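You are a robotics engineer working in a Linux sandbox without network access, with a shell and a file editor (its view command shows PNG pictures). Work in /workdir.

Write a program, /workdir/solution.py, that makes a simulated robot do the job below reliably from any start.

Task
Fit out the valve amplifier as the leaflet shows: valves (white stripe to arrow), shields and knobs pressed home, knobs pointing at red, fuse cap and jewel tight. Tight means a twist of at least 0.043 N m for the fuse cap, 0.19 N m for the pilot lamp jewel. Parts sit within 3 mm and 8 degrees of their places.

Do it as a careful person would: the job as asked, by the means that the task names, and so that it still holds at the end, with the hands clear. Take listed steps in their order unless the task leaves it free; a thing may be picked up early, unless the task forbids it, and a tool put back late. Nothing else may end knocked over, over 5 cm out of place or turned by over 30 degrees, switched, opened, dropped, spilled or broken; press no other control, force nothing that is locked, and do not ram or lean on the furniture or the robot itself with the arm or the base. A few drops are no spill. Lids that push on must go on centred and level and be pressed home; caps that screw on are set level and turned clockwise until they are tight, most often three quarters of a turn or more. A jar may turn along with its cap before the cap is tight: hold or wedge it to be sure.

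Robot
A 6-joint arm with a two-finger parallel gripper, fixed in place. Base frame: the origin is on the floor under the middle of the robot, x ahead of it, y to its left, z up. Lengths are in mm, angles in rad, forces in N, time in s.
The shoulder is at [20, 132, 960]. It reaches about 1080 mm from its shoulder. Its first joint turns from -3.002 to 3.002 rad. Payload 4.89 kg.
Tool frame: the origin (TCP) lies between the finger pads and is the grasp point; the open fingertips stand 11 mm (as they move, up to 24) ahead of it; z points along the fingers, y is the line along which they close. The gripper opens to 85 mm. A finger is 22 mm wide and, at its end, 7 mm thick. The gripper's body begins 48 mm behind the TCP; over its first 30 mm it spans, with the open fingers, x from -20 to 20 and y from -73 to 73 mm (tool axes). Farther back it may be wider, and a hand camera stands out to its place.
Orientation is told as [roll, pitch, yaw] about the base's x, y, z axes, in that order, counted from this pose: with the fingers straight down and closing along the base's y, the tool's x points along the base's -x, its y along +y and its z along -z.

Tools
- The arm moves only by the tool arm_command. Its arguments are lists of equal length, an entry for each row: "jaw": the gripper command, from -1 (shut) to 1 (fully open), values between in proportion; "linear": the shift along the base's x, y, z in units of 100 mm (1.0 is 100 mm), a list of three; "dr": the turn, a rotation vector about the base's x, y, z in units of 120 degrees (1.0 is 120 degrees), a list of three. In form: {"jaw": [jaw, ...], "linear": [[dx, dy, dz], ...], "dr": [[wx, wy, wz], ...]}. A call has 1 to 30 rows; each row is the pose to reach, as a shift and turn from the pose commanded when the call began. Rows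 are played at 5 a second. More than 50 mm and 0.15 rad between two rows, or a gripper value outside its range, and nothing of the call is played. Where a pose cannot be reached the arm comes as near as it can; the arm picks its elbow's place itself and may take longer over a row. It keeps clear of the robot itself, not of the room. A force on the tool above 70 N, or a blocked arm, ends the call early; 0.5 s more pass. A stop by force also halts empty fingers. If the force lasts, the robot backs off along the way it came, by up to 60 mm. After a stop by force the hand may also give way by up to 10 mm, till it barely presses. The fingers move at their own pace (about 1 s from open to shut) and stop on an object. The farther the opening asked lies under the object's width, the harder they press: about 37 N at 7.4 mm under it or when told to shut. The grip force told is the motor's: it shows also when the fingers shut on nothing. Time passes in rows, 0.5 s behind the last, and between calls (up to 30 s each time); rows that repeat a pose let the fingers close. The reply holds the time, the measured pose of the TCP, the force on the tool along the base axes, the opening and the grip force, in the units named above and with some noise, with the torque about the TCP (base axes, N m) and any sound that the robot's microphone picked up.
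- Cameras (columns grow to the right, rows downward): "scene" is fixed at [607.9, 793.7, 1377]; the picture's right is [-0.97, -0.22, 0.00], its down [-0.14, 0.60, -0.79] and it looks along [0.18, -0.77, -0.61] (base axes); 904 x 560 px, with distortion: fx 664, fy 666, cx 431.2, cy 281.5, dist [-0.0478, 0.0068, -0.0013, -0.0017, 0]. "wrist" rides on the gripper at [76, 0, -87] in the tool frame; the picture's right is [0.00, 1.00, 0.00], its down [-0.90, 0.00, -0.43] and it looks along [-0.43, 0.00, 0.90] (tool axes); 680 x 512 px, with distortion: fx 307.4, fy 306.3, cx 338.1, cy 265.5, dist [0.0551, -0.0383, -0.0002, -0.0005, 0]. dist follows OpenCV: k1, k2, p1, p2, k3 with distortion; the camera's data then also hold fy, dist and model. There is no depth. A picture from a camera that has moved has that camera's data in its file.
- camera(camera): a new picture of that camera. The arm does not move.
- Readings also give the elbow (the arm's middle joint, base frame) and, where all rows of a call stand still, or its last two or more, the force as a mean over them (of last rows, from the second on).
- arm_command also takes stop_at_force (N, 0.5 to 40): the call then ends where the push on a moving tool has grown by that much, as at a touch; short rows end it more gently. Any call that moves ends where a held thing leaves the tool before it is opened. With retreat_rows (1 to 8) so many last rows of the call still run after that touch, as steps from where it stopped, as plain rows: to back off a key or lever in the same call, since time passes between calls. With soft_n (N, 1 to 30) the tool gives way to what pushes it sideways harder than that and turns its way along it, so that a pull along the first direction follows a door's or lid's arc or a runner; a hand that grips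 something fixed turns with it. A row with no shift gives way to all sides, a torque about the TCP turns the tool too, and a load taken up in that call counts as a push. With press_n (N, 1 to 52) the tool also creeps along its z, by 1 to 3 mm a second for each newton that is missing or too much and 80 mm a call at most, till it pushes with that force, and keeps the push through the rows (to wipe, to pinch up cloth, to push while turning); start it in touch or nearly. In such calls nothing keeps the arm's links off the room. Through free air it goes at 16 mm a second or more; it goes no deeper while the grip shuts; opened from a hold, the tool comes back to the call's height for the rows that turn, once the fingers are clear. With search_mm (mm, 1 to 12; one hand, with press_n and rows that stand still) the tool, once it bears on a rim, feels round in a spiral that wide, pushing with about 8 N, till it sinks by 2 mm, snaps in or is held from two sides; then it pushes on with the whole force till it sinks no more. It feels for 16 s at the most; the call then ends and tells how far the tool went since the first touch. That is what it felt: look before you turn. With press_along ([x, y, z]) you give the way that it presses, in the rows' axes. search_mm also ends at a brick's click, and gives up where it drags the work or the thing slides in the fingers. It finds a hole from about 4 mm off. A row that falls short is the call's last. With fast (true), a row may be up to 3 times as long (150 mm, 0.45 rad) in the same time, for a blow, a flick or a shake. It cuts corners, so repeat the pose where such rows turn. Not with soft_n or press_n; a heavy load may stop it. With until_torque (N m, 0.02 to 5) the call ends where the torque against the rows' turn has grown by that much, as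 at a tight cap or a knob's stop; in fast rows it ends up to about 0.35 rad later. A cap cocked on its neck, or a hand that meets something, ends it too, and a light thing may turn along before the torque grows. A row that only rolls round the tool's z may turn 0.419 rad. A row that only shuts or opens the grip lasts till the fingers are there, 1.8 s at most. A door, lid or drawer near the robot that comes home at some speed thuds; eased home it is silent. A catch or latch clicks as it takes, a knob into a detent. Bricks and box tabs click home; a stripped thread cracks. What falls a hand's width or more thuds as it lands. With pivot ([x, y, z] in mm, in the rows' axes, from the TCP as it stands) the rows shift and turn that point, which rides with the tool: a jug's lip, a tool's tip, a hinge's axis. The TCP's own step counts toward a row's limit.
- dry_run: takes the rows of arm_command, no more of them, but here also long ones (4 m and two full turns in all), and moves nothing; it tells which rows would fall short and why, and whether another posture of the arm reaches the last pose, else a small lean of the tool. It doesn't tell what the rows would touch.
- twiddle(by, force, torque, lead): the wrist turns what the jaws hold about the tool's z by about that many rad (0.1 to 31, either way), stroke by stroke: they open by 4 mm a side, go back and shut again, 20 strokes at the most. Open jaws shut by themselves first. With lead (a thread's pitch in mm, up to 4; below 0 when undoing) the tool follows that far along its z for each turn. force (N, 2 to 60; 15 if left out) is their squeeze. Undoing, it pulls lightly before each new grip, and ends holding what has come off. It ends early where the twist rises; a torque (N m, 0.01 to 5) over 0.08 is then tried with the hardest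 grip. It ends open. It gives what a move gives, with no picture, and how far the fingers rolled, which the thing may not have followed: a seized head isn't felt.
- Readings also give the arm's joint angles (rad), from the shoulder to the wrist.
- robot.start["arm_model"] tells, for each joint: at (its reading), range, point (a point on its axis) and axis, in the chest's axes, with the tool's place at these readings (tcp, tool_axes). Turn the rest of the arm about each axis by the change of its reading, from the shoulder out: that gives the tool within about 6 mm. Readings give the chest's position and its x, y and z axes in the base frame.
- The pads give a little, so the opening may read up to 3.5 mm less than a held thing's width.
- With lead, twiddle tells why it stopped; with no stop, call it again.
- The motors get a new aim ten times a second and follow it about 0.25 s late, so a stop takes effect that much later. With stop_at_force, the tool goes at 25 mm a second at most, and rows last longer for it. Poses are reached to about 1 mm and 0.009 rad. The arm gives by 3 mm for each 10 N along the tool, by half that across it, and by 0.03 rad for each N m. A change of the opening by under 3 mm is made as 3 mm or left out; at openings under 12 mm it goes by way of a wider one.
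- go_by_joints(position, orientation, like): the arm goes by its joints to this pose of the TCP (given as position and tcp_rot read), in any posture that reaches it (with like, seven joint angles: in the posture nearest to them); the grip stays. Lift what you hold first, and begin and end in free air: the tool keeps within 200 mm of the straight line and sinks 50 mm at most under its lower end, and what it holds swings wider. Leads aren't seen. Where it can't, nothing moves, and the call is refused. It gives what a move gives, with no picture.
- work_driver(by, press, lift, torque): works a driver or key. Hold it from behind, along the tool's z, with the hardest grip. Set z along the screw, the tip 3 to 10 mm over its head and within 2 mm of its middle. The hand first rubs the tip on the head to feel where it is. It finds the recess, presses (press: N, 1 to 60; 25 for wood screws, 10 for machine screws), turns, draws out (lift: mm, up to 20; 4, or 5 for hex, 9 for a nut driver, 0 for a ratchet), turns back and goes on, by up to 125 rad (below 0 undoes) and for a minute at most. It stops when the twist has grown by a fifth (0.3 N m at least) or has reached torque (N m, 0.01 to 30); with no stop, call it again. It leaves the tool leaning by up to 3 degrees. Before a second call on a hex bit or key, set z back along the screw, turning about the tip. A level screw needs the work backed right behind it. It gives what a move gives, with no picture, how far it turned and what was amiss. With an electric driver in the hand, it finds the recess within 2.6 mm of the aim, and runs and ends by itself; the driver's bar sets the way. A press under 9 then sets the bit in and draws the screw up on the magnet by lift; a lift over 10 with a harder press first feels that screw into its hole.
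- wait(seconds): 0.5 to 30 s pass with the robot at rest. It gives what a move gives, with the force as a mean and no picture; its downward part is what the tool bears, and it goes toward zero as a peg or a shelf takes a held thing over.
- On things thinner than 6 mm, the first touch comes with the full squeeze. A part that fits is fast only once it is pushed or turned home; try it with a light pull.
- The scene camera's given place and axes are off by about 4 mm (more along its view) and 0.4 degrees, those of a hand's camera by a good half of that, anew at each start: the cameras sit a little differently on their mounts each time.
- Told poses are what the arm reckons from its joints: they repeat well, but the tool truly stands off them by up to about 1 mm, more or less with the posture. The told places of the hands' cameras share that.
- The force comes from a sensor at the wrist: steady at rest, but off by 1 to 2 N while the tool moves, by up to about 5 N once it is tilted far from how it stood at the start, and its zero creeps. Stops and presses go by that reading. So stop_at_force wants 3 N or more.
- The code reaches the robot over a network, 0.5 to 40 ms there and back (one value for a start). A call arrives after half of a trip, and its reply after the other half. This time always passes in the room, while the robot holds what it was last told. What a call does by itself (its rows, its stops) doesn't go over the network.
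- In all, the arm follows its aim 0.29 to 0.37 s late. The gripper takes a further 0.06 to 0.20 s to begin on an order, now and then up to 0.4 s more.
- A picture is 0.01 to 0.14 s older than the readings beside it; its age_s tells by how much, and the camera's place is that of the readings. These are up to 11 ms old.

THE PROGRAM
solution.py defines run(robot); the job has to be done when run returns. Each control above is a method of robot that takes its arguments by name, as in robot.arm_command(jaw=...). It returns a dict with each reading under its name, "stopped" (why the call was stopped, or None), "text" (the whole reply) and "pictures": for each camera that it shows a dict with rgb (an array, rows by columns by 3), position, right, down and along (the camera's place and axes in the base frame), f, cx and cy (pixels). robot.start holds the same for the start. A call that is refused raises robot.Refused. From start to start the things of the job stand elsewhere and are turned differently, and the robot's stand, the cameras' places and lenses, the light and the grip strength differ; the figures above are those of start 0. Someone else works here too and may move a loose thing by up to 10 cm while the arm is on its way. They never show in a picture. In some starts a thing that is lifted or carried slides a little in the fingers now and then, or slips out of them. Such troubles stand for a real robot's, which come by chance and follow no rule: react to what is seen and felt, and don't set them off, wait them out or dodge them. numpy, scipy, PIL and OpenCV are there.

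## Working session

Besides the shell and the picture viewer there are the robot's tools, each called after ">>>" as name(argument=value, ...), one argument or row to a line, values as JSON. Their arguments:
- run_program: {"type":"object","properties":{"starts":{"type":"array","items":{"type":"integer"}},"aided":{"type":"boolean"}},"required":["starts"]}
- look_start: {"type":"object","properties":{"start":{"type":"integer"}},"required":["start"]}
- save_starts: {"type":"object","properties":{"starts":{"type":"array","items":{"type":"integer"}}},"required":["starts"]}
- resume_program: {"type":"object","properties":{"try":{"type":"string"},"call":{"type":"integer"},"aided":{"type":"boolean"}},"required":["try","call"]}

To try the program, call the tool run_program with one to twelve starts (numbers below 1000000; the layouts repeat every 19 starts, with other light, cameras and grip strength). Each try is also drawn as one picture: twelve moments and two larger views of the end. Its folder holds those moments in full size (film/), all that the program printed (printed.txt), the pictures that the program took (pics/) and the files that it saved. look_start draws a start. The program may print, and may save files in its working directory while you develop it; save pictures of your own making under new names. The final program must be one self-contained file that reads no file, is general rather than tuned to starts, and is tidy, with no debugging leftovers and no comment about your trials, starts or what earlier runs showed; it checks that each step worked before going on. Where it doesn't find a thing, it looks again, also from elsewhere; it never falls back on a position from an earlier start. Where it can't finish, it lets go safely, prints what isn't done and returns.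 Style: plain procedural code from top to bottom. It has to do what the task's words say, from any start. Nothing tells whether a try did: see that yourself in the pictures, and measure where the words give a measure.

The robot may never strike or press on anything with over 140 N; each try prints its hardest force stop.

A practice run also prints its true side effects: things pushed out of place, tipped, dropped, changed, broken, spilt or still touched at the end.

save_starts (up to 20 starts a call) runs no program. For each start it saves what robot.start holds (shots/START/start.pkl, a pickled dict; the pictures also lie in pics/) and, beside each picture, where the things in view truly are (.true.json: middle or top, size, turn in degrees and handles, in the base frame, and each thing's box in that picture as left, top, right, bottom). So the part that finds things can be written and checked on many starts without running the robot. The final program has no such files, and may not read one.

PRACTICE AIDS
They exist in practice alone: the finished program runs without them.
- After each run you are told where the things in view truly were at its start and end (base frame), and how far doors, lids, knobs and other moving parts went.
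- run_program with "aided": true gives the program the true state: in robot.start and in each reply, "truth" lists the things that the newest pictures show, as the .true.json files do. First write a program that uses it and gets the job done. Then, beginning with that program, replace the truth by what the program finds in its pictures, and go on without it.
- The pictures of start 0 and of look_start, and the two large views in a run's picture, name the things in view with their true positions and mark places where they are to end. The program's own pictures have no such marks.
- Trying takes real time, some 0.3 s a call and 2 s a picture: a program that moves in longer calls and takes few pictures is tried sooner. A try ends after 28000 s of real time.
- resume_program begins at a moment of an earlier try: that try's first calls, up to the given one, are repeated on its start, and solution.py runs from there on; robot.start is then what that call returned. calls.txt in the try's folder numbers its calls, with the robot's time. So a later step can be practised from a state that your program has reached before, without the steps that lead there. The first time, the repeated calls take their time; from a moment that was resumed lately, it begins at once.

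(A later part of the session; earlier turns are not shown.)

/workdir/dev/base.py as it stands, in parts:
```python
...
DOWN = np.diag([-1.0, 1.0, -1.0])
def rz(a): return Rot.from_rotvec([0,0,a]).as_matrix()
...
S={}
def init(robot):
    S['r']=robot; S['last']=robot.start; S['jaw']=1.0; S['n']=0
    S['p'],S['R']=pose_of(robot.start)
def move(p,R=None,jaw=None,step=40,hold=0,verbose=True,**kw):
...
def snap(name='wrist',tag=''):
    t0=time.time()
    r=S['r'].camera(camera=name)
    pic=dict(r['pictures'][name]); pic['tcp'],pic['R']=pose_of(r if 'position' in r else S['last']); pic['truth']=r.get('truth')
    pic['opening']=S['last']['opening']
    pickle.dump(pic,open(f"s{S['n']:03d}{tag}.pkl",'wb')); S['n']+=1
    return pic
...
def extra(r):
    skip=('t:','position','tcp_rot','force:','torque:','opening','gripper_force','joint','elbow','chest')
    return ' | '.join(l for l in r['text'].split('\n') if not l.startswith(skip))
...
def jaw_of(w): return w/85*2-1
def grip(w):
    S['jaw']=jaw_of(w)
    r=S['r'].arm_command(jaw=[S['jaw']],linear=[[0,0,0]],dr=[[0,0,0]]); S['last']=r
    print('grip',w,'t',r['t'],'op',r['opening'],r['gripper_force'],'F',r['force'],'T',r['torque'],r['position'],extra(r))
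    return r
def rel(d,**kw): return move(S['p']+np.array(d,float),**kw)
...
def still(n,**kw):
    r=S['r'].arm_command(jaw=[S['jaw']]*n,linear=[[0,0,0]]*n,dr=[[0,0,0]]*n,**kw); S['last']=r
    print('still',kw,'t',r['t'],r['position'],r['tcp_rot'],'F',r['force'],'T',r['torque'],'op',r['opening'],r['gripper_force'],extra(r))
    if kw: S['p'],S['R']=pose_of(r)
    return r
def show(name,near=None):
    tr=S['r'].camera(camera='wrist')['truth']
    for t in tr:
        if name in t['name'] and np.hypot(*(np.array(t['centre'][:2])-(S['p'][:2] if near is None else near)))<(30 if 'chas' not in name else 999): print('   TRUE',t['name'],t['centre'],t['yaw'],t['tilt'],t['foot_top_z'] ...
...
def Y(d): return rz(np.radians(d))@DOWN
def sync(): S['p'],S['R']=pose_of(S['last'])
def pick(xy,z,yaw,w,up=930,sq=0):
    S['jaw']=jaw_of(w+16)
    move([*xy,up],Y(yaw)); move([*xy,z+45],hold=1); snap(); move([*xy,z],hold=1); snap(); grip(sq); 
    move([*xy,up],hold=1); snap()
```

```bash
cd /workdir; R=$(ls -d runs/* | tail -1); grep -v "^move.*None real" $R/printed.txt | sed 's/the force on the tool changed by as much as was asked; the commanded pose now lies on the row.s line, as far along as the tool got//' | cut -c1-330 | head -125
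```

```text
==== fuse
grip 0 t 176.8 op 6.5 31.6 F [-1.1, 0.0, 0.1] T [0.01, -0.14, 0.02] [588.0, 244.2, 788.1] mean force: [-1.2, -0.03, 0.21]
   TRUE mains fuse [589.0, 244.0, 903.0] -90.0 1 [886.0, 919.0] {}
   TRUE mains fuse [758.0, 88.0, 830.0] -87.0 1 [814.0, 846.0] {}
move t 183.2 p [758.3  88.9 851. ] err [ 0.5 -0.2 23. ] [ 0.002  0.    -0.003] F [0.2, -0.2, -0.4] T [0.03, 0.05, -0.01] op 6.5 31.9 stopped in row 4:  real 1.5
   TEXT stopped in row 4: 
   TRUE mains fuse [758.0, 89.0, 823.0] -87.0 0 [806.0, 839.0] {}
grip 20 t 185.1 op 20.2 0.0 F [-0.2, 0.1, -0.5] T [-0.02, -0.02, 0.0] [758.2, 89.0, 852.8] mean force: [-0.18, -0.18, -0.55]
   TRUE mains fuse [758.0, 89.0, 802.0] -88.0 0 [786.0, 818.0] {}
grip 0 t 187.3 op 0.0 26.6 F [-0.2, 0.3, -0.3] T [-0.04, -0.01, 0.0] [758.6, 88.4, 882.8] mean force: [-0.15, 0.2, -0.28]
move t 191.1 p [758.5  88.8 841.6] err [ 0.7 -0.3 16.6] [0. 0. 0.] F [-0.5, -0.2, 0.1] T [0.05, -0.08, 0.0] op 0.0 22.8 stopped in row 16:  real 2.3
   TEXT stopped in row 16: 
   TRUE mains fuse [758.0, 89.0, 802.0] -88.0 0 [786.0, 818.0] {}
still {'press_n': 8} t 192.8 [758.7, 88.7, 841.4] [0.002, -0.003, 0.049] F [-0.9, 0.8, 7.7] T [0.03, -0.03, 0.01] op 0.0 23.1 mean force: [-0.64, 0.25, 7.2]
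   TRUE mains fuse [758.0, 89.0, 802.0] -88.0 1 [786.0, 818.0] {}
==== jewel
grip 0 t 201.0 op 19.4 32.5 F [-0.4, 0.4, -0.5] T [-0.05, -0.05, 0.0] [716.6, -18.0, 764.4] mean force: [-0.43, 0.47, -0.51]
   TRUE pilot lamp jewel [716.0, -18.0, 913.0] 81.0 0 [905.0, 922.0] {}
   TRUE pilot lamp jewel [754.0, 159.0, 824.0] 110.0 0 [816.0, 833.0] {}
move t 210.3 p [754.7 159.3 824.6] err [0.5 0.3 3.1] [-0.002 -0.001 -0.002] F [0.1, 0.2, -0.3] T [0.0, -0.04, 0.03] op 19.4 32.6 stopped in row 10:  real 2.3
   TEXT stopped in row 10: 
   TRUE pilot lamp jewel [754.0, 159.0, 808.0] 111.0 0 [800.0, 817.0] {}
still {'press_n': 5} t 212.0 [754.8, 159.2, 824.6] [0.0, 0.001, 0.522] F [-3.9, 1.6, 4.3] T [-0.01, 0.03, 0.02] op 19.4 33.4 mean force: [-3.6, 1.29, 4.54]
   TRUE pilot lamp jewel [754.0, 159.0, 808.0] 111.0 0 [800.0, 817.0] {}
   TEXT 
   TRUE pilot lamp jewel [754.0, 159.0, 808.0] 60.0 0 [800.0, 817.0] {}
TW 229.4 [753.5, 159.8, 824.3] [0.007, -0.012, -1.255] [-2.0, -0.3, -1.0] [0.0, -0.02, 0.0] 29.5 mean force: [-1.79, -0.39, -0.7] | fingers rolled: 1.501 | strokes: 2
   TRUE pilot lamp jewel [754.0, 159.0, 808.0] -28.0 0 [800.0, 817.0] {}
TW 249.4 [751.8, 157.3, 825.2] [0.007, -0.002, -2.437] [-0.2, -0.2, -0.8] [0.02, -0.02, 0.0] 49.0 mean force: [-0.17, -0.18, -1.04] | fingers rolled: 1.501 | strokes: 2
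   TRUE pilot lamp jewel [754.0, 159.0, 808.0] -114.0 0 [799.0, 816.0] {}
TW 270.9 [754.2, 159.6, 825.5] [0.005, -0.012, -1.841] [-0.1, -0.1, 0.1] [0.0, -0.02, -0.01] 29.9 mean force: [-0.19, -0.07, -0.03] | fingers rolled: 1.501 | strokes: 2
   TRUE pilot lamp jewel [754.0, 159.0, 808.0] 158.0 0 [799.0, 816.0] {}
TW 285.1 [754.2, 159.3, 825.3] [0.007, -0.007, -2.3] [-0.1, 0.1, -0.3] [-0.03, -0.03, 0.01] 28.8 mean force: [-0.1, 0.03, -0.36] | fingers rolled: 1.501 | strokes: 2
   TRUE pilot lamp jewel [754.0, 159.0, 807.0] 72.0 0 [799.0, 816.0] {}
TW 321.7 [754.1, 159.9, 825.3] [0.009, -0.016, -1.7] [-0.4, -0.7, -0.4] [0.08, -0.07, 0.01] 85.3 mean force: [-0.37, -0.55, -0.37] | fingers rolled: 1.501 | strokes: 2
   TRUE pilot lamp jewel [754.0, 159.0, 807.0] -14.0 0 [799.0, 816.0] {}
TW 336.4 [753.9, 158.8, 825.4] [0.005, -0.01, -2.153] [-0.2, 0.7, -0.3] [-0.1, -0.04, 0.0] 29.5 mean force: [-0.23, 0.62, 0.01] | fingers rolled: 1.501 | strokes: 2
   TRUE pilot lamp jewel [754.0, 159.0, 807.0] -100.0 0 [799.0, 815.0] {}
TW 350.2 [753.8, 159.0, 825.3] [0.005, -0.004, -2.606] [0.2, 0.2, -0.1] [-0.04, 0.01, 0.0] 29.9 mean force: [-0.09, 0.14, -0.06] | fingers rolled: 1.501 | strokes: 2
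   TRUE pilot lamp jewel [754.0, 159.0, 807.0] 173.0 0 [798.0, 815.0] {}
TW 372.5 [754.3, 159.7, 825.9] [-0.005, -0.009, -1.813] [-0.2, 0.2, -0.1] [-0.02, -0.03, 0.01] 28.8 mean force: [-0.11, 0.26, -0.25] | fingers rolled: 0.785 | strokes: 2 | stopped: the twist at the wrist rose to the torque asked for
   TRUE pilot lamp jewel [754.0, 159.0, 807.0] 120.0 0 [798.0, 815.0] {}
==== cap
grip 0 t 381.2 op 18.7 33.2 F [-0.6, 0.0, 0.7] T [0.0, -0.1, 0.02] [609.1, 65.2, 768.4] mean force: [-0.76, 0.23, 0.55]
   TRUE fuse cap [608.0, 65.0, 910.0] -89.0 0 [902.0, 918.0] {}
   TRUE fuse cap [757.0, 89.0, 824.0] -59.0 0 [816.0, 832.0] {}
move t 387.6 p [757.9  89.4 839.5] err [ 0.1  0.3 15.5] [ 0.001  0.003 -0.001] F [-0.1, 0.1, -0.4] T [-0.03, 0.0, 0.02] op 18.7 32.8 stopped in row 4:  real 2.3
   TEXT stopped in row 4: 
   TRUE fuse cap [758.0, 89.0, 819.0] -59.0 0 [811.0, 827.0] {}
still {'press_n': 5} t 389.4 [757.9, 89.4, 839.4] [0.002, 0.002, 0.523] F [-1.5, 0.3, 3.9] T [-0.08, -0.02, 0.02] op 18.7 32.6 mean force: [-1.55, 0.19, 4.57]
   TRUE fuse cap [758.0, 89.0, 819.0] -59.0 0 [811.0, 827.0] {}
   TEXT 
   TRUE fuse cap [758.0, 89.0, 818.0] -111.0 0 [810.0, 826.0] {}
TW 406.8 [757.3, 89.2, 838.7] [-0.001, -0.009, -1.272] [-2.3, 0.8, -0.2] [-0.03, -0.13, 0.04] 28.4 mean force: [-2.08, 0.44, -0.03] | fingers rolled: 1.501 | strokes: 2
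   TRUE fuse cap [758.0, 89.0, 818.0] 158.0 0 [810.0, 826.0] {}
TW 445.4 [757.7, 89.4, 839.6] [0.009, -0.013, -1.701] [-0.8, 0.2, 0.2] [-0.02, -0.11, 0.0] 85.3 mean force: [-0.77, 0.14, -0.05] | fingers rolled: 1.501 | strokes: 2
   TRUE fuse cap [758.0, 89.0, 818.0] 72.0 0 [810.0, 826.0] {}
TW 460.0 [757.6, 89.5, 839.5] [0.011, -0.005, -2.155] [-0.6, 0.0, -0.4] [0.0, -0.09, 0.0] 29.2 mean force: [-0.62, 0.14, -0.35] | fingers rolled: 1.501 | strokes: 2
   TRUE fuse cap [758.0, 89.0, 818.0] -15.0 0 [810.0, 826.0] {}
TW 474.1 [757.7, 89.6, 839.2] [0.016, -0.005, -2.613] [-0.8, -0.2, 0.2] [0.03, -0.11, 0.0] 29.5 mean force: [-0.53, -0.19, 0.28] | fingers rolled: 1.501 | strokes: 2
   TRUE fuse cap [758.0, 89.0, 817.0] -104.0 0 [809.0, 825.0] {}
TW 495.4 [757.8, 89.8, 839.2] [0.005, -0.017, -2.018] [0.4, 0.0, -0.2] [0.01, 0.06, 0.01] 28.4 mean force: [0.45, 0.11, -0.23] | fingers rolled: 1.501 | strokes: 2
   TRUE fuse cap [758.0, 89.0, 817.0] 171.0 0 [809.0, 825.0] {}
TW 509.5 [757.9, 89.7, 838.7] [0.011, -0.014, -2.475] [-0.4, 0.1, -0.4] [-0.01, -0.08, 0.01] 29.5 mean force: [-0.4, 0.0, -0.52] | fingers rolled: 1.501 | strokes: 2
   TRUE fuse cap [758.0, 89.0, 817.0] 84.0 0 [809.0, 825.0] {}
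TW 530.3 [757.8, 89.7, 838.7] [0.0, -0.023, -1.883] [-0.4, -0.2, -0.3] [0.03, -0.07, -0.01] 28.4 mean force: [-0.37, -0.19, -0.17] | fingers rolled: 1.501 | strokes: 2
   TRUE fuse cap [758.0, 89.0, 816.0] -2.0 0 [808.0, 824.0] {}
TW 551.1 [757.9, 89.5, 838.7] [-0.01, -0.017, -1.864] [-0.3, 0.1, -0.7] [-0.03, -0.03, 0.0] 29.5 mean force: [-0.35, 0.25, -0.75] | fingers rolled: 0.89 | strokes: 3 | stopped: the twist at the wrist rose to the torque asked for
   TRUE fuse cap [758.0, 89.0, 816.0] -55.0 0 [808.0, 824.0] {}
==== knob
grip 0 t 559.6 op 14.0 32.9 F [-0.7, 0.0, 0.1] T [0.01, -0.11, 0.0] [585.4, 348.4, 768.2] mean force: [-0.76, -0.16, 0.18]
   TRUE pointer knob [585.0, 349.0, 909.0] -116.0 0 [901.0, 917.0] {}
   TRUE pointer knob [744.0, 364.0, 822.0] -87.0 0 [814.0, 830.0] {}
move t 566.1 p [744.6 363.7 837.2] err [ 0.9 -0.  12.7] [-0.     0.002 -0.001] F [-0.5, -0.4, 0.0] T [0.04, -0.1, 0.0] op 14.0 32.8 stopped in row 6:  real 2.4
   TEXT stopped in row 6: 
   TRUE pointer knob [744.0, 364.0, 817.0] -87.0 0 [809.0, 825.0] {}
still {'press_n': 6} t 567.8 [744.5, 363.8, 837.1] [0.0, 0.0, 0.051] F [-1.9, -1.1, 5.7] T [0.05, -0.03, 0.01] op 14.0 32.3 mean force: [-1.99, -1.2, 5.57]
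   TRUE pointer knob [744.0, 364.0, 817.0] -87.0 0 [809.0, 825.0] {}
still {'press_n': 12} t 569.5 [744.5, 363.8, 837.1] [0.0, -0.002, 0.051] F [-4.2, -2.0, 13.3] T [0.04, 0.0, 0.0] op 14.0 33.3 mean force: [-3.59, -1.8, 11.32]
   TRUE pointer knob [744.0, 364.0, 817.0] -87.0 0 [809.0, 825.0] {}
still {'press_n': 18} t 571.1 [744.5, 363.8, 837.1] [0.0, -0.002, 0.051] F [-5.0, -2.2, 17.0] T [0.0, 0.03, 0.0] op 14.0 32.9 mean force: [-5.0, -2.32, 16.83]
   TRUE pointer knob [744.0, 364.0, 817.0] -87.0 0 [809.0, 825.0] {}
still {'press_n': 26} t 572.8 [744.3, 363.8, 836.3] [0.002, -0.004, 0.051] F [-7.8, -2.9, 25.1] T [-0.02, 0.05, 0.0] op 14.0 33.6 mean force: [-7.31, -2.99, 23.82]
   TRUE pointer knob [744.0, 364.0, 817.0] -87.0 2 [808.0, 826.0] {}
still {'press_n': 1} t 574.3 [744.4, 363.9, 836.3] [0.0, 0.0, 0.051] F [-0.9, -0.4, 2.3] T [0.03, -0.11, 0.0] op 14.0 32.4 mean force: [-2.12, -1.02, 6.33]
grip 30 t 575.6 op 29.9 0.0 F [-1.1, -0.1, 0.2] T [-0.01, -0.17, 0.0] [744.2, 363.9, 835.1] mean force: [-0.82, -0.3, 0.68]
==== knob
grip 0 t 584.1 op 14.4 32.6 F [-0.8, -0.1, 0.8] T [0.01, -0.11, -0.01] [605.4, 298.1, 768.8] mean force: [-0.86, -0.02, 0.67]
   TRUE pointer knob [606.0, 298.0, 910.0] 10.0 1 [902.0, 918.0] {}
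   TRUE pointer knob [747.0, 299.0, 822.0] -87.0 1 [814.0, 830.0] {}
move t 592.3 p [747.3 299.1 837.5] err [ 0.3  0.3 13. ] [-0.002 -0.    -0.   ] F [-0.2, 0.0, 0.2] T [0.01, -0.04, 0.02] op 14.4 32.6 stopped in row 5:  real 1.9
   TEXT stopped in row 5: 
   TRUE pointer knob [747.0, 299.0, 817.0] -87.0 1 [809.0, 825.0] {}
still {'press_n': 6} t 594.0 [747.3, 299.1, 837.5] [0.0, -0.002, 0.054] F [-1.6, -0.4, 6.0] T [-0.01, 0.03, 0.02] op 14.4 32.9 mean force: [-1.48, -0.38, 5.47]
   TRUE pointer knob [747.0, 299.0, 817.0] -87.0 1 [809.0, 825.0] {}
still {'press_n': 12} t 595.7 [747.3, 299.1, 837.5] [0.0, -0.002, 0.054] F [-3.1, -1.0, 12.0] T [0.01, 0.04, 0.02] op 14.4 32.7 mean force: [-2.98, -0.78, 11.21]
   TRUE pointer knob [747.0, 299.0, 817.0] -87.0 1 [809.0, 825.0] {}
still {'press_n': 18} t 597.3 [747.3, 299.1, 837.5] [0.0, -0.003, 0.054] F [-4.7, -1.4, 17.9] T [0.0, 0.07, 0.02] op 14.4 32.6 mean force: [-4.53, -1.2, 16.97]
   TRUE pointer knob [747.0, 299.0, 817.0] -87.0 0 [809.0, 825.0] {}
still {'press_n': 26} t 599.0 [747.1, 299.0, 836.3] [0.0, -0.003, 0.054] F [-7.5, -2.0, 24.3] T [-0.03, 0.12, 0.02] op 14.0 32.9 mean force: [-6.9, -1.77, 23.66]
   TRUE pointer knob [747.0, 299.0, 817.0] -87.0 4 [808.0, 826.0] {}
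still {'press_n': 1} t 600.5 [747.2, 299.0, 836.3] [0.0, 0.0, 0.052] F [-0.2, -0.1, 0.3] T [0.01, -0.05, 0.02] op 14.0 33.2 mean force: [-1.43, -0.36, 5.52]
grip 30 t 601.8 op 29.9 0.2 F [0.1, 0.1, 0.1] T [-0.03, 0.01, 0.02] [747.2, 299.0, 836.3] mean force: [-0.17, 0.02, 0.12]
   TRUE pointer knob [731.0, 297.0, 811.0] -92.0 90 [796.0, 826.0] {}
==== knob
grip 0 t 608.9 op 14.0 33.2 F [-0.7, 0.2, 0.1] T [-0.04, -0.13, 0.0] [650.8, 505.9, 768.0] mean force: [-0.7, 0.21, -0.08]
   TRUE pointer knob [651.0, 506.0, 910.0] 126.0 0 [902.0, 918.0] {}
   TRUE pointer knob [751.0, 234.0, 823.0] 130.0 0 [814.0, 831.0] {}
move t 617.8 p [750.2 233.5 836.9] err [-0.2 -0.4 12.4] [-0.002  0.002 -0.   ] F [-0.1, -0.2, 0.3] T [0.03, -0.03, 0.03] op 14.0 32.7 stopped in row 5:  real 2.5
   TEXT stopped in row 5: 
   TRUE pointer knob [751.0, 234.0, 817.0] 130.0 0 [809.0, 825.0] {}
still {'press_n': 6} t 619.5 [750.3, 233.5, 836.9] [0.0, 0.002, 0.698] F [-1.8, -0.4, 6.3] T [0.01, 0.0, 0.02] op 14.0 33.6 mean force: [-1.61, -0.44, 5.71]
   TRUE pointer knob [751.0, 234.0, 817.0] 130.0 0 [809.0, 825.0] {}
still {'press_n': 12} t 621.2 [750.3, 233.5, 836.9] [0.0, 0.002, 0.698] F [-3.2, -0.7, 12.4] T [0.03, 0.08, 0.03] op 14.0 33.0 mean force: [-3.09, -0.73, 11.4]
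   TRUE pointer knob [751.0, 234.0, 817.0] 130.0 0 [809.0, 825.0] {}
still {'press_n': 18} t 622.8 [750.9, 233.8, 836.5] [0.0, 0.0, 0.698] F [-3.5, -0.2, 17.7] T [0.02, 0.08, 0.02] op 14.0 32.3 mean force: [-3.68, -0.51, 16.5]
   TRUE pointer knob [751.0, 234.0, 817.0] 130.0 3 [808.0, 826.0] {}
still {'press_n': 26} t 624.5 [751.2, 233.9, 836.3] [0.0, -0.004, 0.698] F [-4.8, 0.4, 25.9] T [0.08, 0.14, 0.03] op 14.0 32.7 mean force: [-5.08, -0.13, 24.55]
   TRUE pointer knob [751.0, 234.0, 817.0] 130.0 4 [808.0, 826.0] {}
still {'press_n': 1} t 626.0 [750.5, 233.9, 836.3] [0.0, 0.004, 0.698] F [-0.5, -0.2, 1.0] T [0.02, -0.03, 0.01] op 14.0 32.9 mean force: [-0.09, 0.31, 5.93]
   TEXT 
   TRUE pointer knob [751.0, 234.0, 817.0] 93.0 5 [808.0, 826.0] {}
still {'press_n': 20} t 629.9 [750.7, 233.9, 836.2] [0.0, 0.002, 0.058] F [-6.2, -1.4, 19.5] T [0.05, 0.03, 0.04] op 14.0 32.7 mean force: [-5.7, -1.23, 17.6]
   TRUE pointer knob [751.0, 234.0, 817.0] 93.0 5 [808.0, 826.0] {}
still {'press_n': 1} t 631.4 [750.8, 233.9, 836.2] [0.0, 0.004, 0.058] F [-1.2, -0.3, 2.1] T [0.04, -0.13, 0.02] op 14.0 32.7 mean force: [-2.14, -0.64, 4.92]
```

View /workdir/runs/005_start4/film.png

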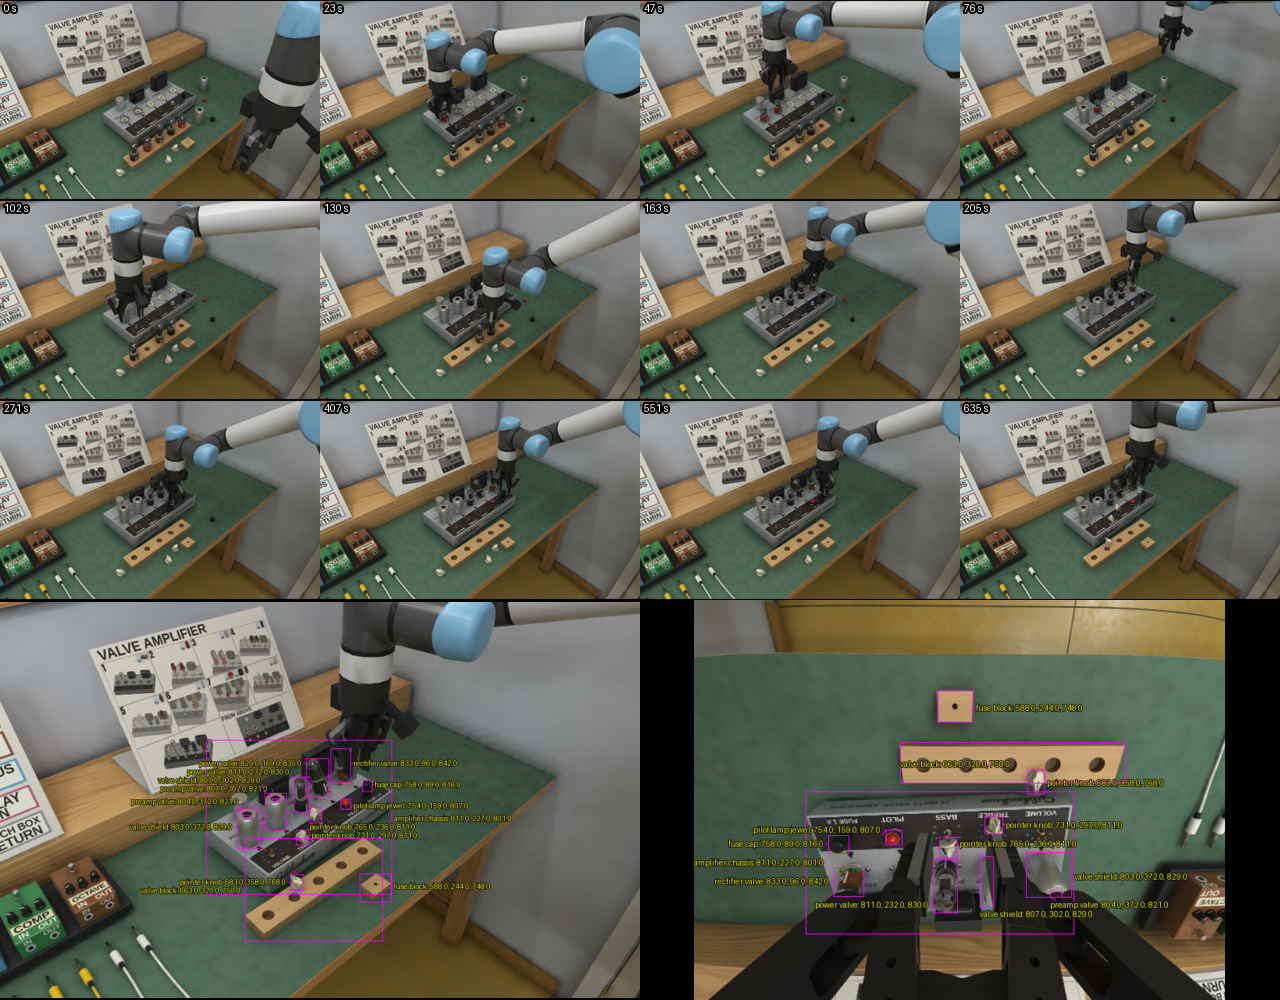

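```bash
cd /workdir; cat > dev/log.sh <<'EOF'
R=$(ls -d /workdir/runs/* | tail -1); echo $R; grep -v "^move.*None real" $R/printed.txt | sed 's/the force on the tool changed by as much as was asked; the commanded pose now lies on the row.s line, as far along as the tool got//' | grep -v "TEXT stopped in row [0-9]*: $" | cut -c1-${2:-330} | head -${1:-125}
EOF
cat dev/base.py > solution.py; cat >> solution.py <<'EOF'
def run(robot):
    init(robot)
    for xy,yaw,sx in (((585,349),-116,-140),((605,298),10,-75),((651,506),126-180,-10)):
        print('==== knob')
        pick(xy,768.5,yaw+90,16); show('knob')
        q=O+Rc@[sx,-60,0]+([0,0,0] if sx!=-75 else [1,1,0])
        move([q[0],q[1],930],Y(3 if sx!=-10 else 40)); move([q[0],q[1],28.5+796+15],hold=1); snap(); show('knob')
        r=still(10,press_n=22,search_mm=3); show('knob')
        still(4,press_n=1)
        if sx==-10:
            move(S['p'],rz(-np.radians(37))@S['R'],until_torque=0.1,press_n=5); show('knob')
            r=still(8,press_n=20); show('knob'); still(4,press_n=1)
        snap(); grip(30); rel([0,0,100]); sync(); snap(); show('knob')
    print('==== drag')
    q=O+Rc@[-20,68,0]
    S['jaw']=1
    move([q[0],q[1],930],Y(3)); move([q[0],q[1],845],hold=1); snap(); grip(0)
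    for k in range(3):
        rel([0,-15,0],step=4); print(S['last']['position'],S['last']['force'],S['last']['torque'],S['last']['opening']); show('chassis')
    for k in range(4):
        rel([15,0,0],step=4); print(S['last']['position'],S['last']['force'],S['last']['torque'],S['last']['opening']); show('chassis')
    for k in range(3):
        rel([0,0,5],step=4); print(S['last']['position'],S['last']['force'],S['last']['torque'],S['last']['opening']); show('chassis')
    rel([0,0,-15],step=3)
    grip(85); rel([0,0,100]); sync()
    move([650,250,1000],DOWN); snap('scene')
EOF
```

```text
(no output)
```

>>> resume_program(
  try="004_start4",
  call=184,
  aided=true,
)

```text
start 4: the program ran to its end; ended at 266 s after 97 calls; force stops 0; side effects: none; picture: runs/006_start4/film.png
truly, at the start (base frame, mm): amplifier chassis middle [811.0, 227.0, 801.0], turned -87.0 degrees; mains fuse middle [588.0, 245.0, 760.0], turned -90.0 degrees; preamp valve middle [662.0, 380.0, 781.0], turned -65.0 degrees; preamp valve middle [662.0, 200.0, 781.0], turned -125.0 degrees; valve shield middle [647.0, 114.0, 773.0], turned -95.0 degrees; valve shield middle [783.0, -86.0, 773.0], turned -99.0 degrees; power valve middle [662.0, 440.0, 790.0], turned -105.0 degrees; power valve middle [662.0, 260.0, 790.0], turned -50.0 degrees; rectifier valve middle [662.0, 320.0, 797.0], turned -115.0 degrees; fuse cap middle [609.0, 65.0, 748.0], turned -89.0 degrees; pilot lamp jewel middle [716.0, -18.0, 748.0], turned 80.0 degrees; pointer knob middle [651.0, 506.0, 748.0], turned 126.0 degrees; pointer knob middle [585.0, 349.0, 748.0], turned -116.0 degrees; pointer knob middle [605.0, 298.0, 748.0], turned 10.0 degrees; fuse block middle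 [588.0, 245.0, 748.0], turned -90.0 degrees
truly, at the end (base frame, mm): amplifier chassis middle [820.0, 192.0, 801.0], turned -92.0 degrees; mains fuse middle [588.0, 245.0, 760.0], turned -90.0 degrees; preamp valve middle [826.0, 337.0, 821.0], turned -92.0 degrees; preamp valve middle [824.0, 267.0, 821.0], turned -92.0 degrees; valve shield middle [826.0, 337.0, 829.0], turned -94.0 degrees; valve shield middle [823.0, 267.0, 829.0], turned -98.0 degrees; power valve middle [821.0, 197.0, 830.0], turned -92.0 degrees; power valve middle [818.0, 132.0, 830.0], turned -92.0 degrees; rectifier valve middle [815.0, 57.0, 837.0], turned -91.0 degrees; fuse cap middle [609.0, 65.0, 748.0], turned -89.0 degrees; pilot lamp jewel middle [716.0, -18.0, 748.0], turned 80.0 degrees; pointer knob middle [758.0, 203.0, 807.0], turned 124.0 degrees; pointer knob middle [769.0, 334.0, 807.0], turned -92.0 degrees; pointer knob middle [766.0, 269.0, 807.0], turned -92.0 degrees; fuse block middle [588.0, 245.0, 748.0], turned -90.0 degrees; valve block middle [663.0, 320.0, 750.0], turned -90.0 degrees
.5 p [923.1 230.9 850.7] err [ 0.4 25.4  5.7] [ 0.033 -0.007  0.009] F [5.4, 26.8, 19.3] T [1.59, 0.1, -0.37] op 6.8 24.7 stopped in row 4: the held thing left the tool; the commanded pose is now the measured one real 5.7
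   TEXT stopped in row 4: the held thing left the tool; the commanded pose is now the measured one
[923.1, 230.9, 850.7] [5.4, 26.8, 19.3] [1.59, 0.1, -0.37] 6.8
   TRUE amplifier chassis [820.0, 192.0, 801.0] -92.0 0 [740.0, 862.0] {}
move t 255.8 p [935.7 217.6 848.6] err [ -2.4 -13.3  -2.1] [-0.015  0.008 -0.003] F [-0.6, 0.4, 0.0] T [-0.06, -0.09, 0.01] op 0.0 18.3 stopped in row 4: the held thing left the tool; the commanded pose is now the measured one real 2.6
   TEXT stopped in row 4: the held thing left the tool; the commanded pose is now the measured one
[935.7, 217.6, 848.6] [-0.6, 0.4, 0.0] [-0.06, -0.09, 0.01] 0.0
   TRUE amplifier chassis [820.0, 192.0, 801.0] -92.0 0 [740.0, 862.0] {}
move t 256.9 p [935.5 217.7 853.8] err [-0.2  0.1  0.2] [ 0.    -0.002 -0.   ] F [-0.5, 0.6, -0.3] T [-0.09, -0.06, -0.02] op 0.0 18.1 None real 1.0
[935.5, 217.7, 853.8] [-0.5, 0.6, -0.3] [-0.09, -0.06, -0.02] 0.0
   TRUE amplifier chassis [820.0, 192.0, 801.0] -92.0 0 [740.0, 862.0] {}
move t 258.0 p [935.5 217.7 858.7] err [-0.2  0.1  0.1] [ 0.    -0.002 -0.   ] F [-0.2, 0.4, -0.8] T [-0.07, -0.03, -0.02] op 0.0 17.6 None real 0.7
[935.5, 217.7, 858.7] [-0.2, 0.4, -0.8] [-0.07, -0.03, -0.02] 0.0
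   TRUE amplifier chassis [820.0, 192.0, 801.0] -92.0 0 [740.0, 862.0] {}
move t 259.1 p [935.6 217.6 864. ] err [-0.1  0.   0.4] [ 0.    -0.002 -0.   ] F [-0.4, 0.1, -0.2] T [-0.01, -0.05, -0.02] op 0.0 17.8 None real 0.9
[935.6, 217.6, 864.0] [-0.4, 0.1, -0.2] [-0.01, -0.05, -0.02] 0.0
   TRUE amplifier chassis [820.0, 192.0, 801.0] -92.0 0 [740.0, 862.0] {}
move t 260.8 p [935.6 217.6 848.5] err [-0.1  0.  -0.1] [0. 0. 0.] F [-0.2, 0.8, -0.2] T [-0.11, -0.02, 0.03] op 0.0 18.0 None real 1.4
grip 85 t 262.6 op 85.3 0.1 F [-0.1, 0.9, 0.0] T [-0.13, -0.01, 0.04] [935.6, 217.6, 848.6] mean force: [-0.2, 0.78, 0.03]
move t 263.8 p [933.7 216.9 936.7] err [ -2.   -0.7 -11.9] [ 0.001 -0.009 -0.002] F [-0.8, 0.0, -0.5] T [-0.01, -0.1, 0.01] op 85.3 0.1 None real 0.8
   TEXT out of reach, approached as far as the arm can: row 3 (row 3: joint 3 at its end (1 is at the shoulder); short by 12.0 mm and 0.0 rad)
move t 266.2 p [ 649.1  250.5 1000. ] err [-0.9  0.5  0. ] [ 0.004 -0.    -0.   ] F [-0.2, -0.2, 0.0] T [0.05, -0.04, 0.01] op 85.3 0.1 None real 1.5
```

```bash
bash /workdir/dev/log.sh 42
```

```text
/workdir/runs/006_start4
==== knob
grip 0 t 177.1 op 14.4 32.9 F [0.1, 0.0, 0.0] T [0.03, 0.03, 0.01] [584.7, 348.0, 769.0] mean force: [0.1, 0.01, -0.04]
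   TRUE pointer knob [585.0, 348.0, 909.0] -116.0 0 [901.0, 917.0] {}
   TRUE pointer knob [744.0, 363.0, 819.0] -87.0 0 [811.0, 827.0] {}
still {'press_n': 22, 'search_mm': 3} t 185.7 [746.5, 363.7, 827.7] [0.009, -0.009, 0.047] F [0.6, 0.7, 3.5] T [-0.14, -0.01, 0.01] op 14.4 32.9 mean force: [-0.37, -0.19, 7.67] | the tool went since the first touch: [2.1, 1.0, -10.1] | heard: snap | stopped in row 10: it sank and bears again, or is held from two sides; the comm
   TRUE pointer knob [746.0, 364.0, 807.0] -87.0 0 [799.0, 815.0] {}
still {'press_n': 1} t 187.2 [746.5, 363.8, 827.7] [0.009, -0.011, 0.049] F [0.0, 0.7, 0.4] T [-0.12, -0.01, 0.0] op 14.4 32.3 mean force: [0.45, 0.81, 0.6]
grip 30 t 188.2 op 29.9 0.1 F [-0.5, 0.8, 0.1] T [-0.08, -0.06, 0.01] [746.5, 363.7, 827.7] mean force: [-0.33, 0.71, 0.18]
   TRUE pointer knob [746.0, 364.0, 807.0] -87.0 0 [799.0, 815.0] {}
==== knob
grip 0 t 197.0 op 14.4 32.8 F [-0.4, 0.9, -0.3] T [-0.11, -0.06, 0.01] [605.5, 297.8, 768.4] mean force: [-0.43, 0.94, -0.44]
   TRUE pointer knob [605.0, 298.0, 910.0] 10.0 0 [902.0, 918.0] {}
   TRUE pointer knob [749.0, 299.0, 819.0] -87.0 0 [811.0, 827.0] {}
still {'press_n': 22, 'search_mm': 3} t 210.6 [749.1, 299.0, 827.3] [0.009, -0.014, 0.049] F [-0.1, -0.1, 1.5] T [-0.17, -0.03, 0.0] op 14.4 32.2 mean force: [1.33, -0.93, 6.81] | the tool went since the first touch: [0.0, -0.5, -1.1] | heard: snap | stopped in row 10: it sank and bears again, or is held from two sides; the comm
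   TRUE pointer knob [750.0, 299.0, 807.0] -87.0 1 [799.0, 815.0] {}
still {'press_n': 1} t 212.1 [749.1, 299.0, 827.3] [0.009, -0.016, 0.049] F [-0.5, 0.5, -0.3] T [-0.14, -0.11, 0.0] op 14.4 32.6 mean force: [-0.42, 0.41, 0.94]
grip 30 t 213.4 op 29.9 0.0 F [-1.0, 0.5, -0.5] T [-0.06, -0.14, 0.01] [749.1, 299.0, 827.4] mean force: [-0.81, 0.56, -0.46]
   TRUE pointer knob [750.0, 299.0, 807.0] -87.0 0 [799.0, 815.0] {}
==== knob
grip 0 t 220.8 op 14.4 33.0 F [-0.3, 0.5, -0.9] T [-0.05, -0.04, 0.02] [650.8, 506.3, 769.3] mean force: [-0.29, 0.4, -0.98]
   TRUE pointer knob [651.0, 506.0, 910.0] 126.0 0 [902.0, 918.0] {}
   TRUE pointer knob [751.0, 233.0, 819.0] 130.0 0 [811.0, 827.0] {}
still {'press_n': 22, 'search_mm': 3} t 231.2 [748.0, 232.1, 828.0] [-0.007, -0.008, 0.698] F [0.2, -0.4, -0.6] T [0.03, -0.02, 0.03] op 14.4 32.6 mean force: [-1.15, -0.23, 8.12] | the tool went since the first touch: [-2.7, -1.3, -10.1] | heard: snap | stopped in row 10: it sank and bears again, or is held from two sides; the 
   TRUE pointer knob [748.0, 232.0, 807.0] 130.0 0 [799.0, 815.0] {}
still {'press_n': 1} t 232.7 [748.0, 232.1, 828.0] [-0.007, -0.008, 0.698] F [-0.1, -0.1, 0.3] T [0.04, -0.03, 0.02] op 14.4 33.0 mean force: [-0.3, -0.17, 1.24]
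move t 233.6 p [747.8 232.1 827.9] err [-0.2  0.  -0.1] [ 0.    -0.001  0.627] F [0.0, -0.6, 1.4] T [0.06, 0.03, 0.01] op 14.4 32.4 stopped in row 2: the torque grew by the amount asked; the commanded pose is now the measured one real 1.6
   TEXT heard: pop | stopped in row 2: the torque grew by the amount asked; the commanded pose is now the measured one
   TRUE pointer knob [748.0, 232.0, 807.0] 129.0 0 [799.0, 815.0] {}
still {'press_n': 20} t 235.8 [747.9, 232.1, 827.8] [-0.007, -0.012, 0.679] F [-5.1, -1.3, 18.7] T [0.05, 0.1, 0.0] op 14.4 32.6 mean force: [-4.92, -1.34, 17.44] | heard: snap
   TRUE pointer knob [748.0, 232.0, 807.0] 129.0 0 [799.0, 815.0] {}
still {'press_n': 1} t 237.3 [748.0, 232.2, 827.9] [-0.005, -0.01, 0.679] F [-0.1, -0.7, 0.1] T [0.12, -0.01, 0.01] op 14.4 33.2 mean force: [-1.04, -0.76, 4.07]
grip 30 t 238.6 op 29.9 0.1 F [0.2, -0.3, 0.3] T [0.03, 0.02, 0.01] [748.0, 232.2, 827.9] mean force: [-0.09, -0.45, 0.21]
   TRUE pointer knob [748.0, 232.0, 807.0] 129.0 0 [799.0, 815.0] {}
==== drag
grip 0 t 245.0 op 68.0 32.9 F [-0.2, 2.0, -0.2] T [-1.1, -0.16, -0.18] [878.0, 251.0, 844.8] mean force: [-0.39, 0.24, 0.09]
[877.9, 250.8, 844.6] [6.0, 35.1, -0.2] [-0.19, -0.32, -0.25] 68.0
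   TRUE amplifier chassis [811.0, 227.0, 801.0] -87.0 0 [740.0, 862.0] {}
[877.5, 233.8, 844.5] [0.8, 30.7, 0.3] [-0.22, 0.06, -1.24] 68.0
   TRUE amplifier chassis [810.0, 212.0, 801.0] -89.0 0 [740.0, 862.0] {}
[877.4, 215.9, 844.4] [1.5, 25.9, -0.1] [0.0, 0.08, -0.89] 68.4
   TRUE amplifier chassis [809.0, 196.0, 801.0] -90.0 0 [740.0, 862.0] {}
[884.5, 214.5, 843.2] [-25.5, 17.7, 0.8] [0.77, 0.39, -0.23] 68.8
```

```bash
cd /workdir; cat dev/base.py > solution.py; cat >> solution.py <<'EOF'
def chassis():
    t=[t for t in S['r'].camera(camera='wrist')['truth'] if 'chassis' in t['name']][0]
    print('  CH',t['centre'],t['yaw'],t['tilt'],t['foot_top_z'])
    return np.array(t['centre'][:2]+[796.]),t['yaw']
def st(): print('  ',S['last']['position'],S['last']['tcp_rot'],S['last']['force'],S['last']['torque'],S['last']['opening'],extra(S['last']))
def run(robot):
    print('clock',time.time()%10000)
    init(robot)
    tr={t['name']:t for t in robot.start['truth']}
    move([700,100,1000],DOWN)
    o,y=chassis(); R=rz(np.radians(y))
    q=o+R@[-10,68,0]; S['jaw']=jaw_of(60)
    move([q[0],q[1],930],Y(y)); move([q[0],q[1],824],hold=1); snap(); grip(0)
    for k in range(3):
        rel(R@[0,14,0],step=4); st(); chassis()
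    rel(R@[0,-4,0],step=4); st()
    grip(60); rel([0,0,100]); sync()
    o,y=chassis(); R=rz(np.radians(y))
    q=o+R@[-20,68,0]; S['jaw']=1
    move([q[0],q[1],930],Y(y-90)); move([q[0],q[1],822],hold=1); snap(); grip(0)
    for k in range(3):
        rel(R@[-30,0,0],step=5); st(); chassis()
    rel(R@[4,0,0],step=4); st()
    grip(85); rel([0,0,100]); sync()
    o,y=chassis(); R=rz(np.radians(y))
    for name,z,sx,tq in (('pilot lamp jewel',765.5,65,0.26),):
        xy=tr[name]['centre'][:2]
        pick(xy,z,0,19); show(name)
        q=o+R@[sx,-60,0]
        move([q[0],q[1],900],Y(100)); move([q[0],q[1],z-740+796+14],hold=1); snap(); show(name)
        for k in range(3):
            e=np.array([q[0],q[1],z-740+796+14])-S['last']['position']; print('e',e); rel(e,hold=1)
        still(6,press_n=6,search_mm=3); show(name)
        done=False
        for k in range(5):
            for j in range(2):
                p=S['p'].copy()
                r=robot.arm_command(jaw=[-1]*12,linear=[[0,0,0]]*12,dr=[[0,0,-(i+1)*0.14/np.radians(120)] for i in range(12)],press_n=4,until_torque=tq); S['last']=r; st(); show(name)
                if r['stopped']: done=True; break
            if done: break
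            still(3,press_n=1)
            grip(30)
            r=robot.arm_command(jaw=[S['jaw']]*9,linear=[[0,0,0]]*9,dr=[[0,0,(i+1)*3.36/9/np.radians(120)] for i in range(9)]); S['last']=r; st()
            grip(0)
        still(3); st()
        for k in range(8):
            r=robot.arm_command(jaw=[-1]*3,linear=[[0,0,0]]*3,dr=[[0,0,-0.05/np.radians(120)]]*3); S['last']=r; st(); show(name)
        sync(); grip(30); rel([0,0,60]); sync()
    print('clock',time.time()%10000)
EOF
```

```text
(no output)
```

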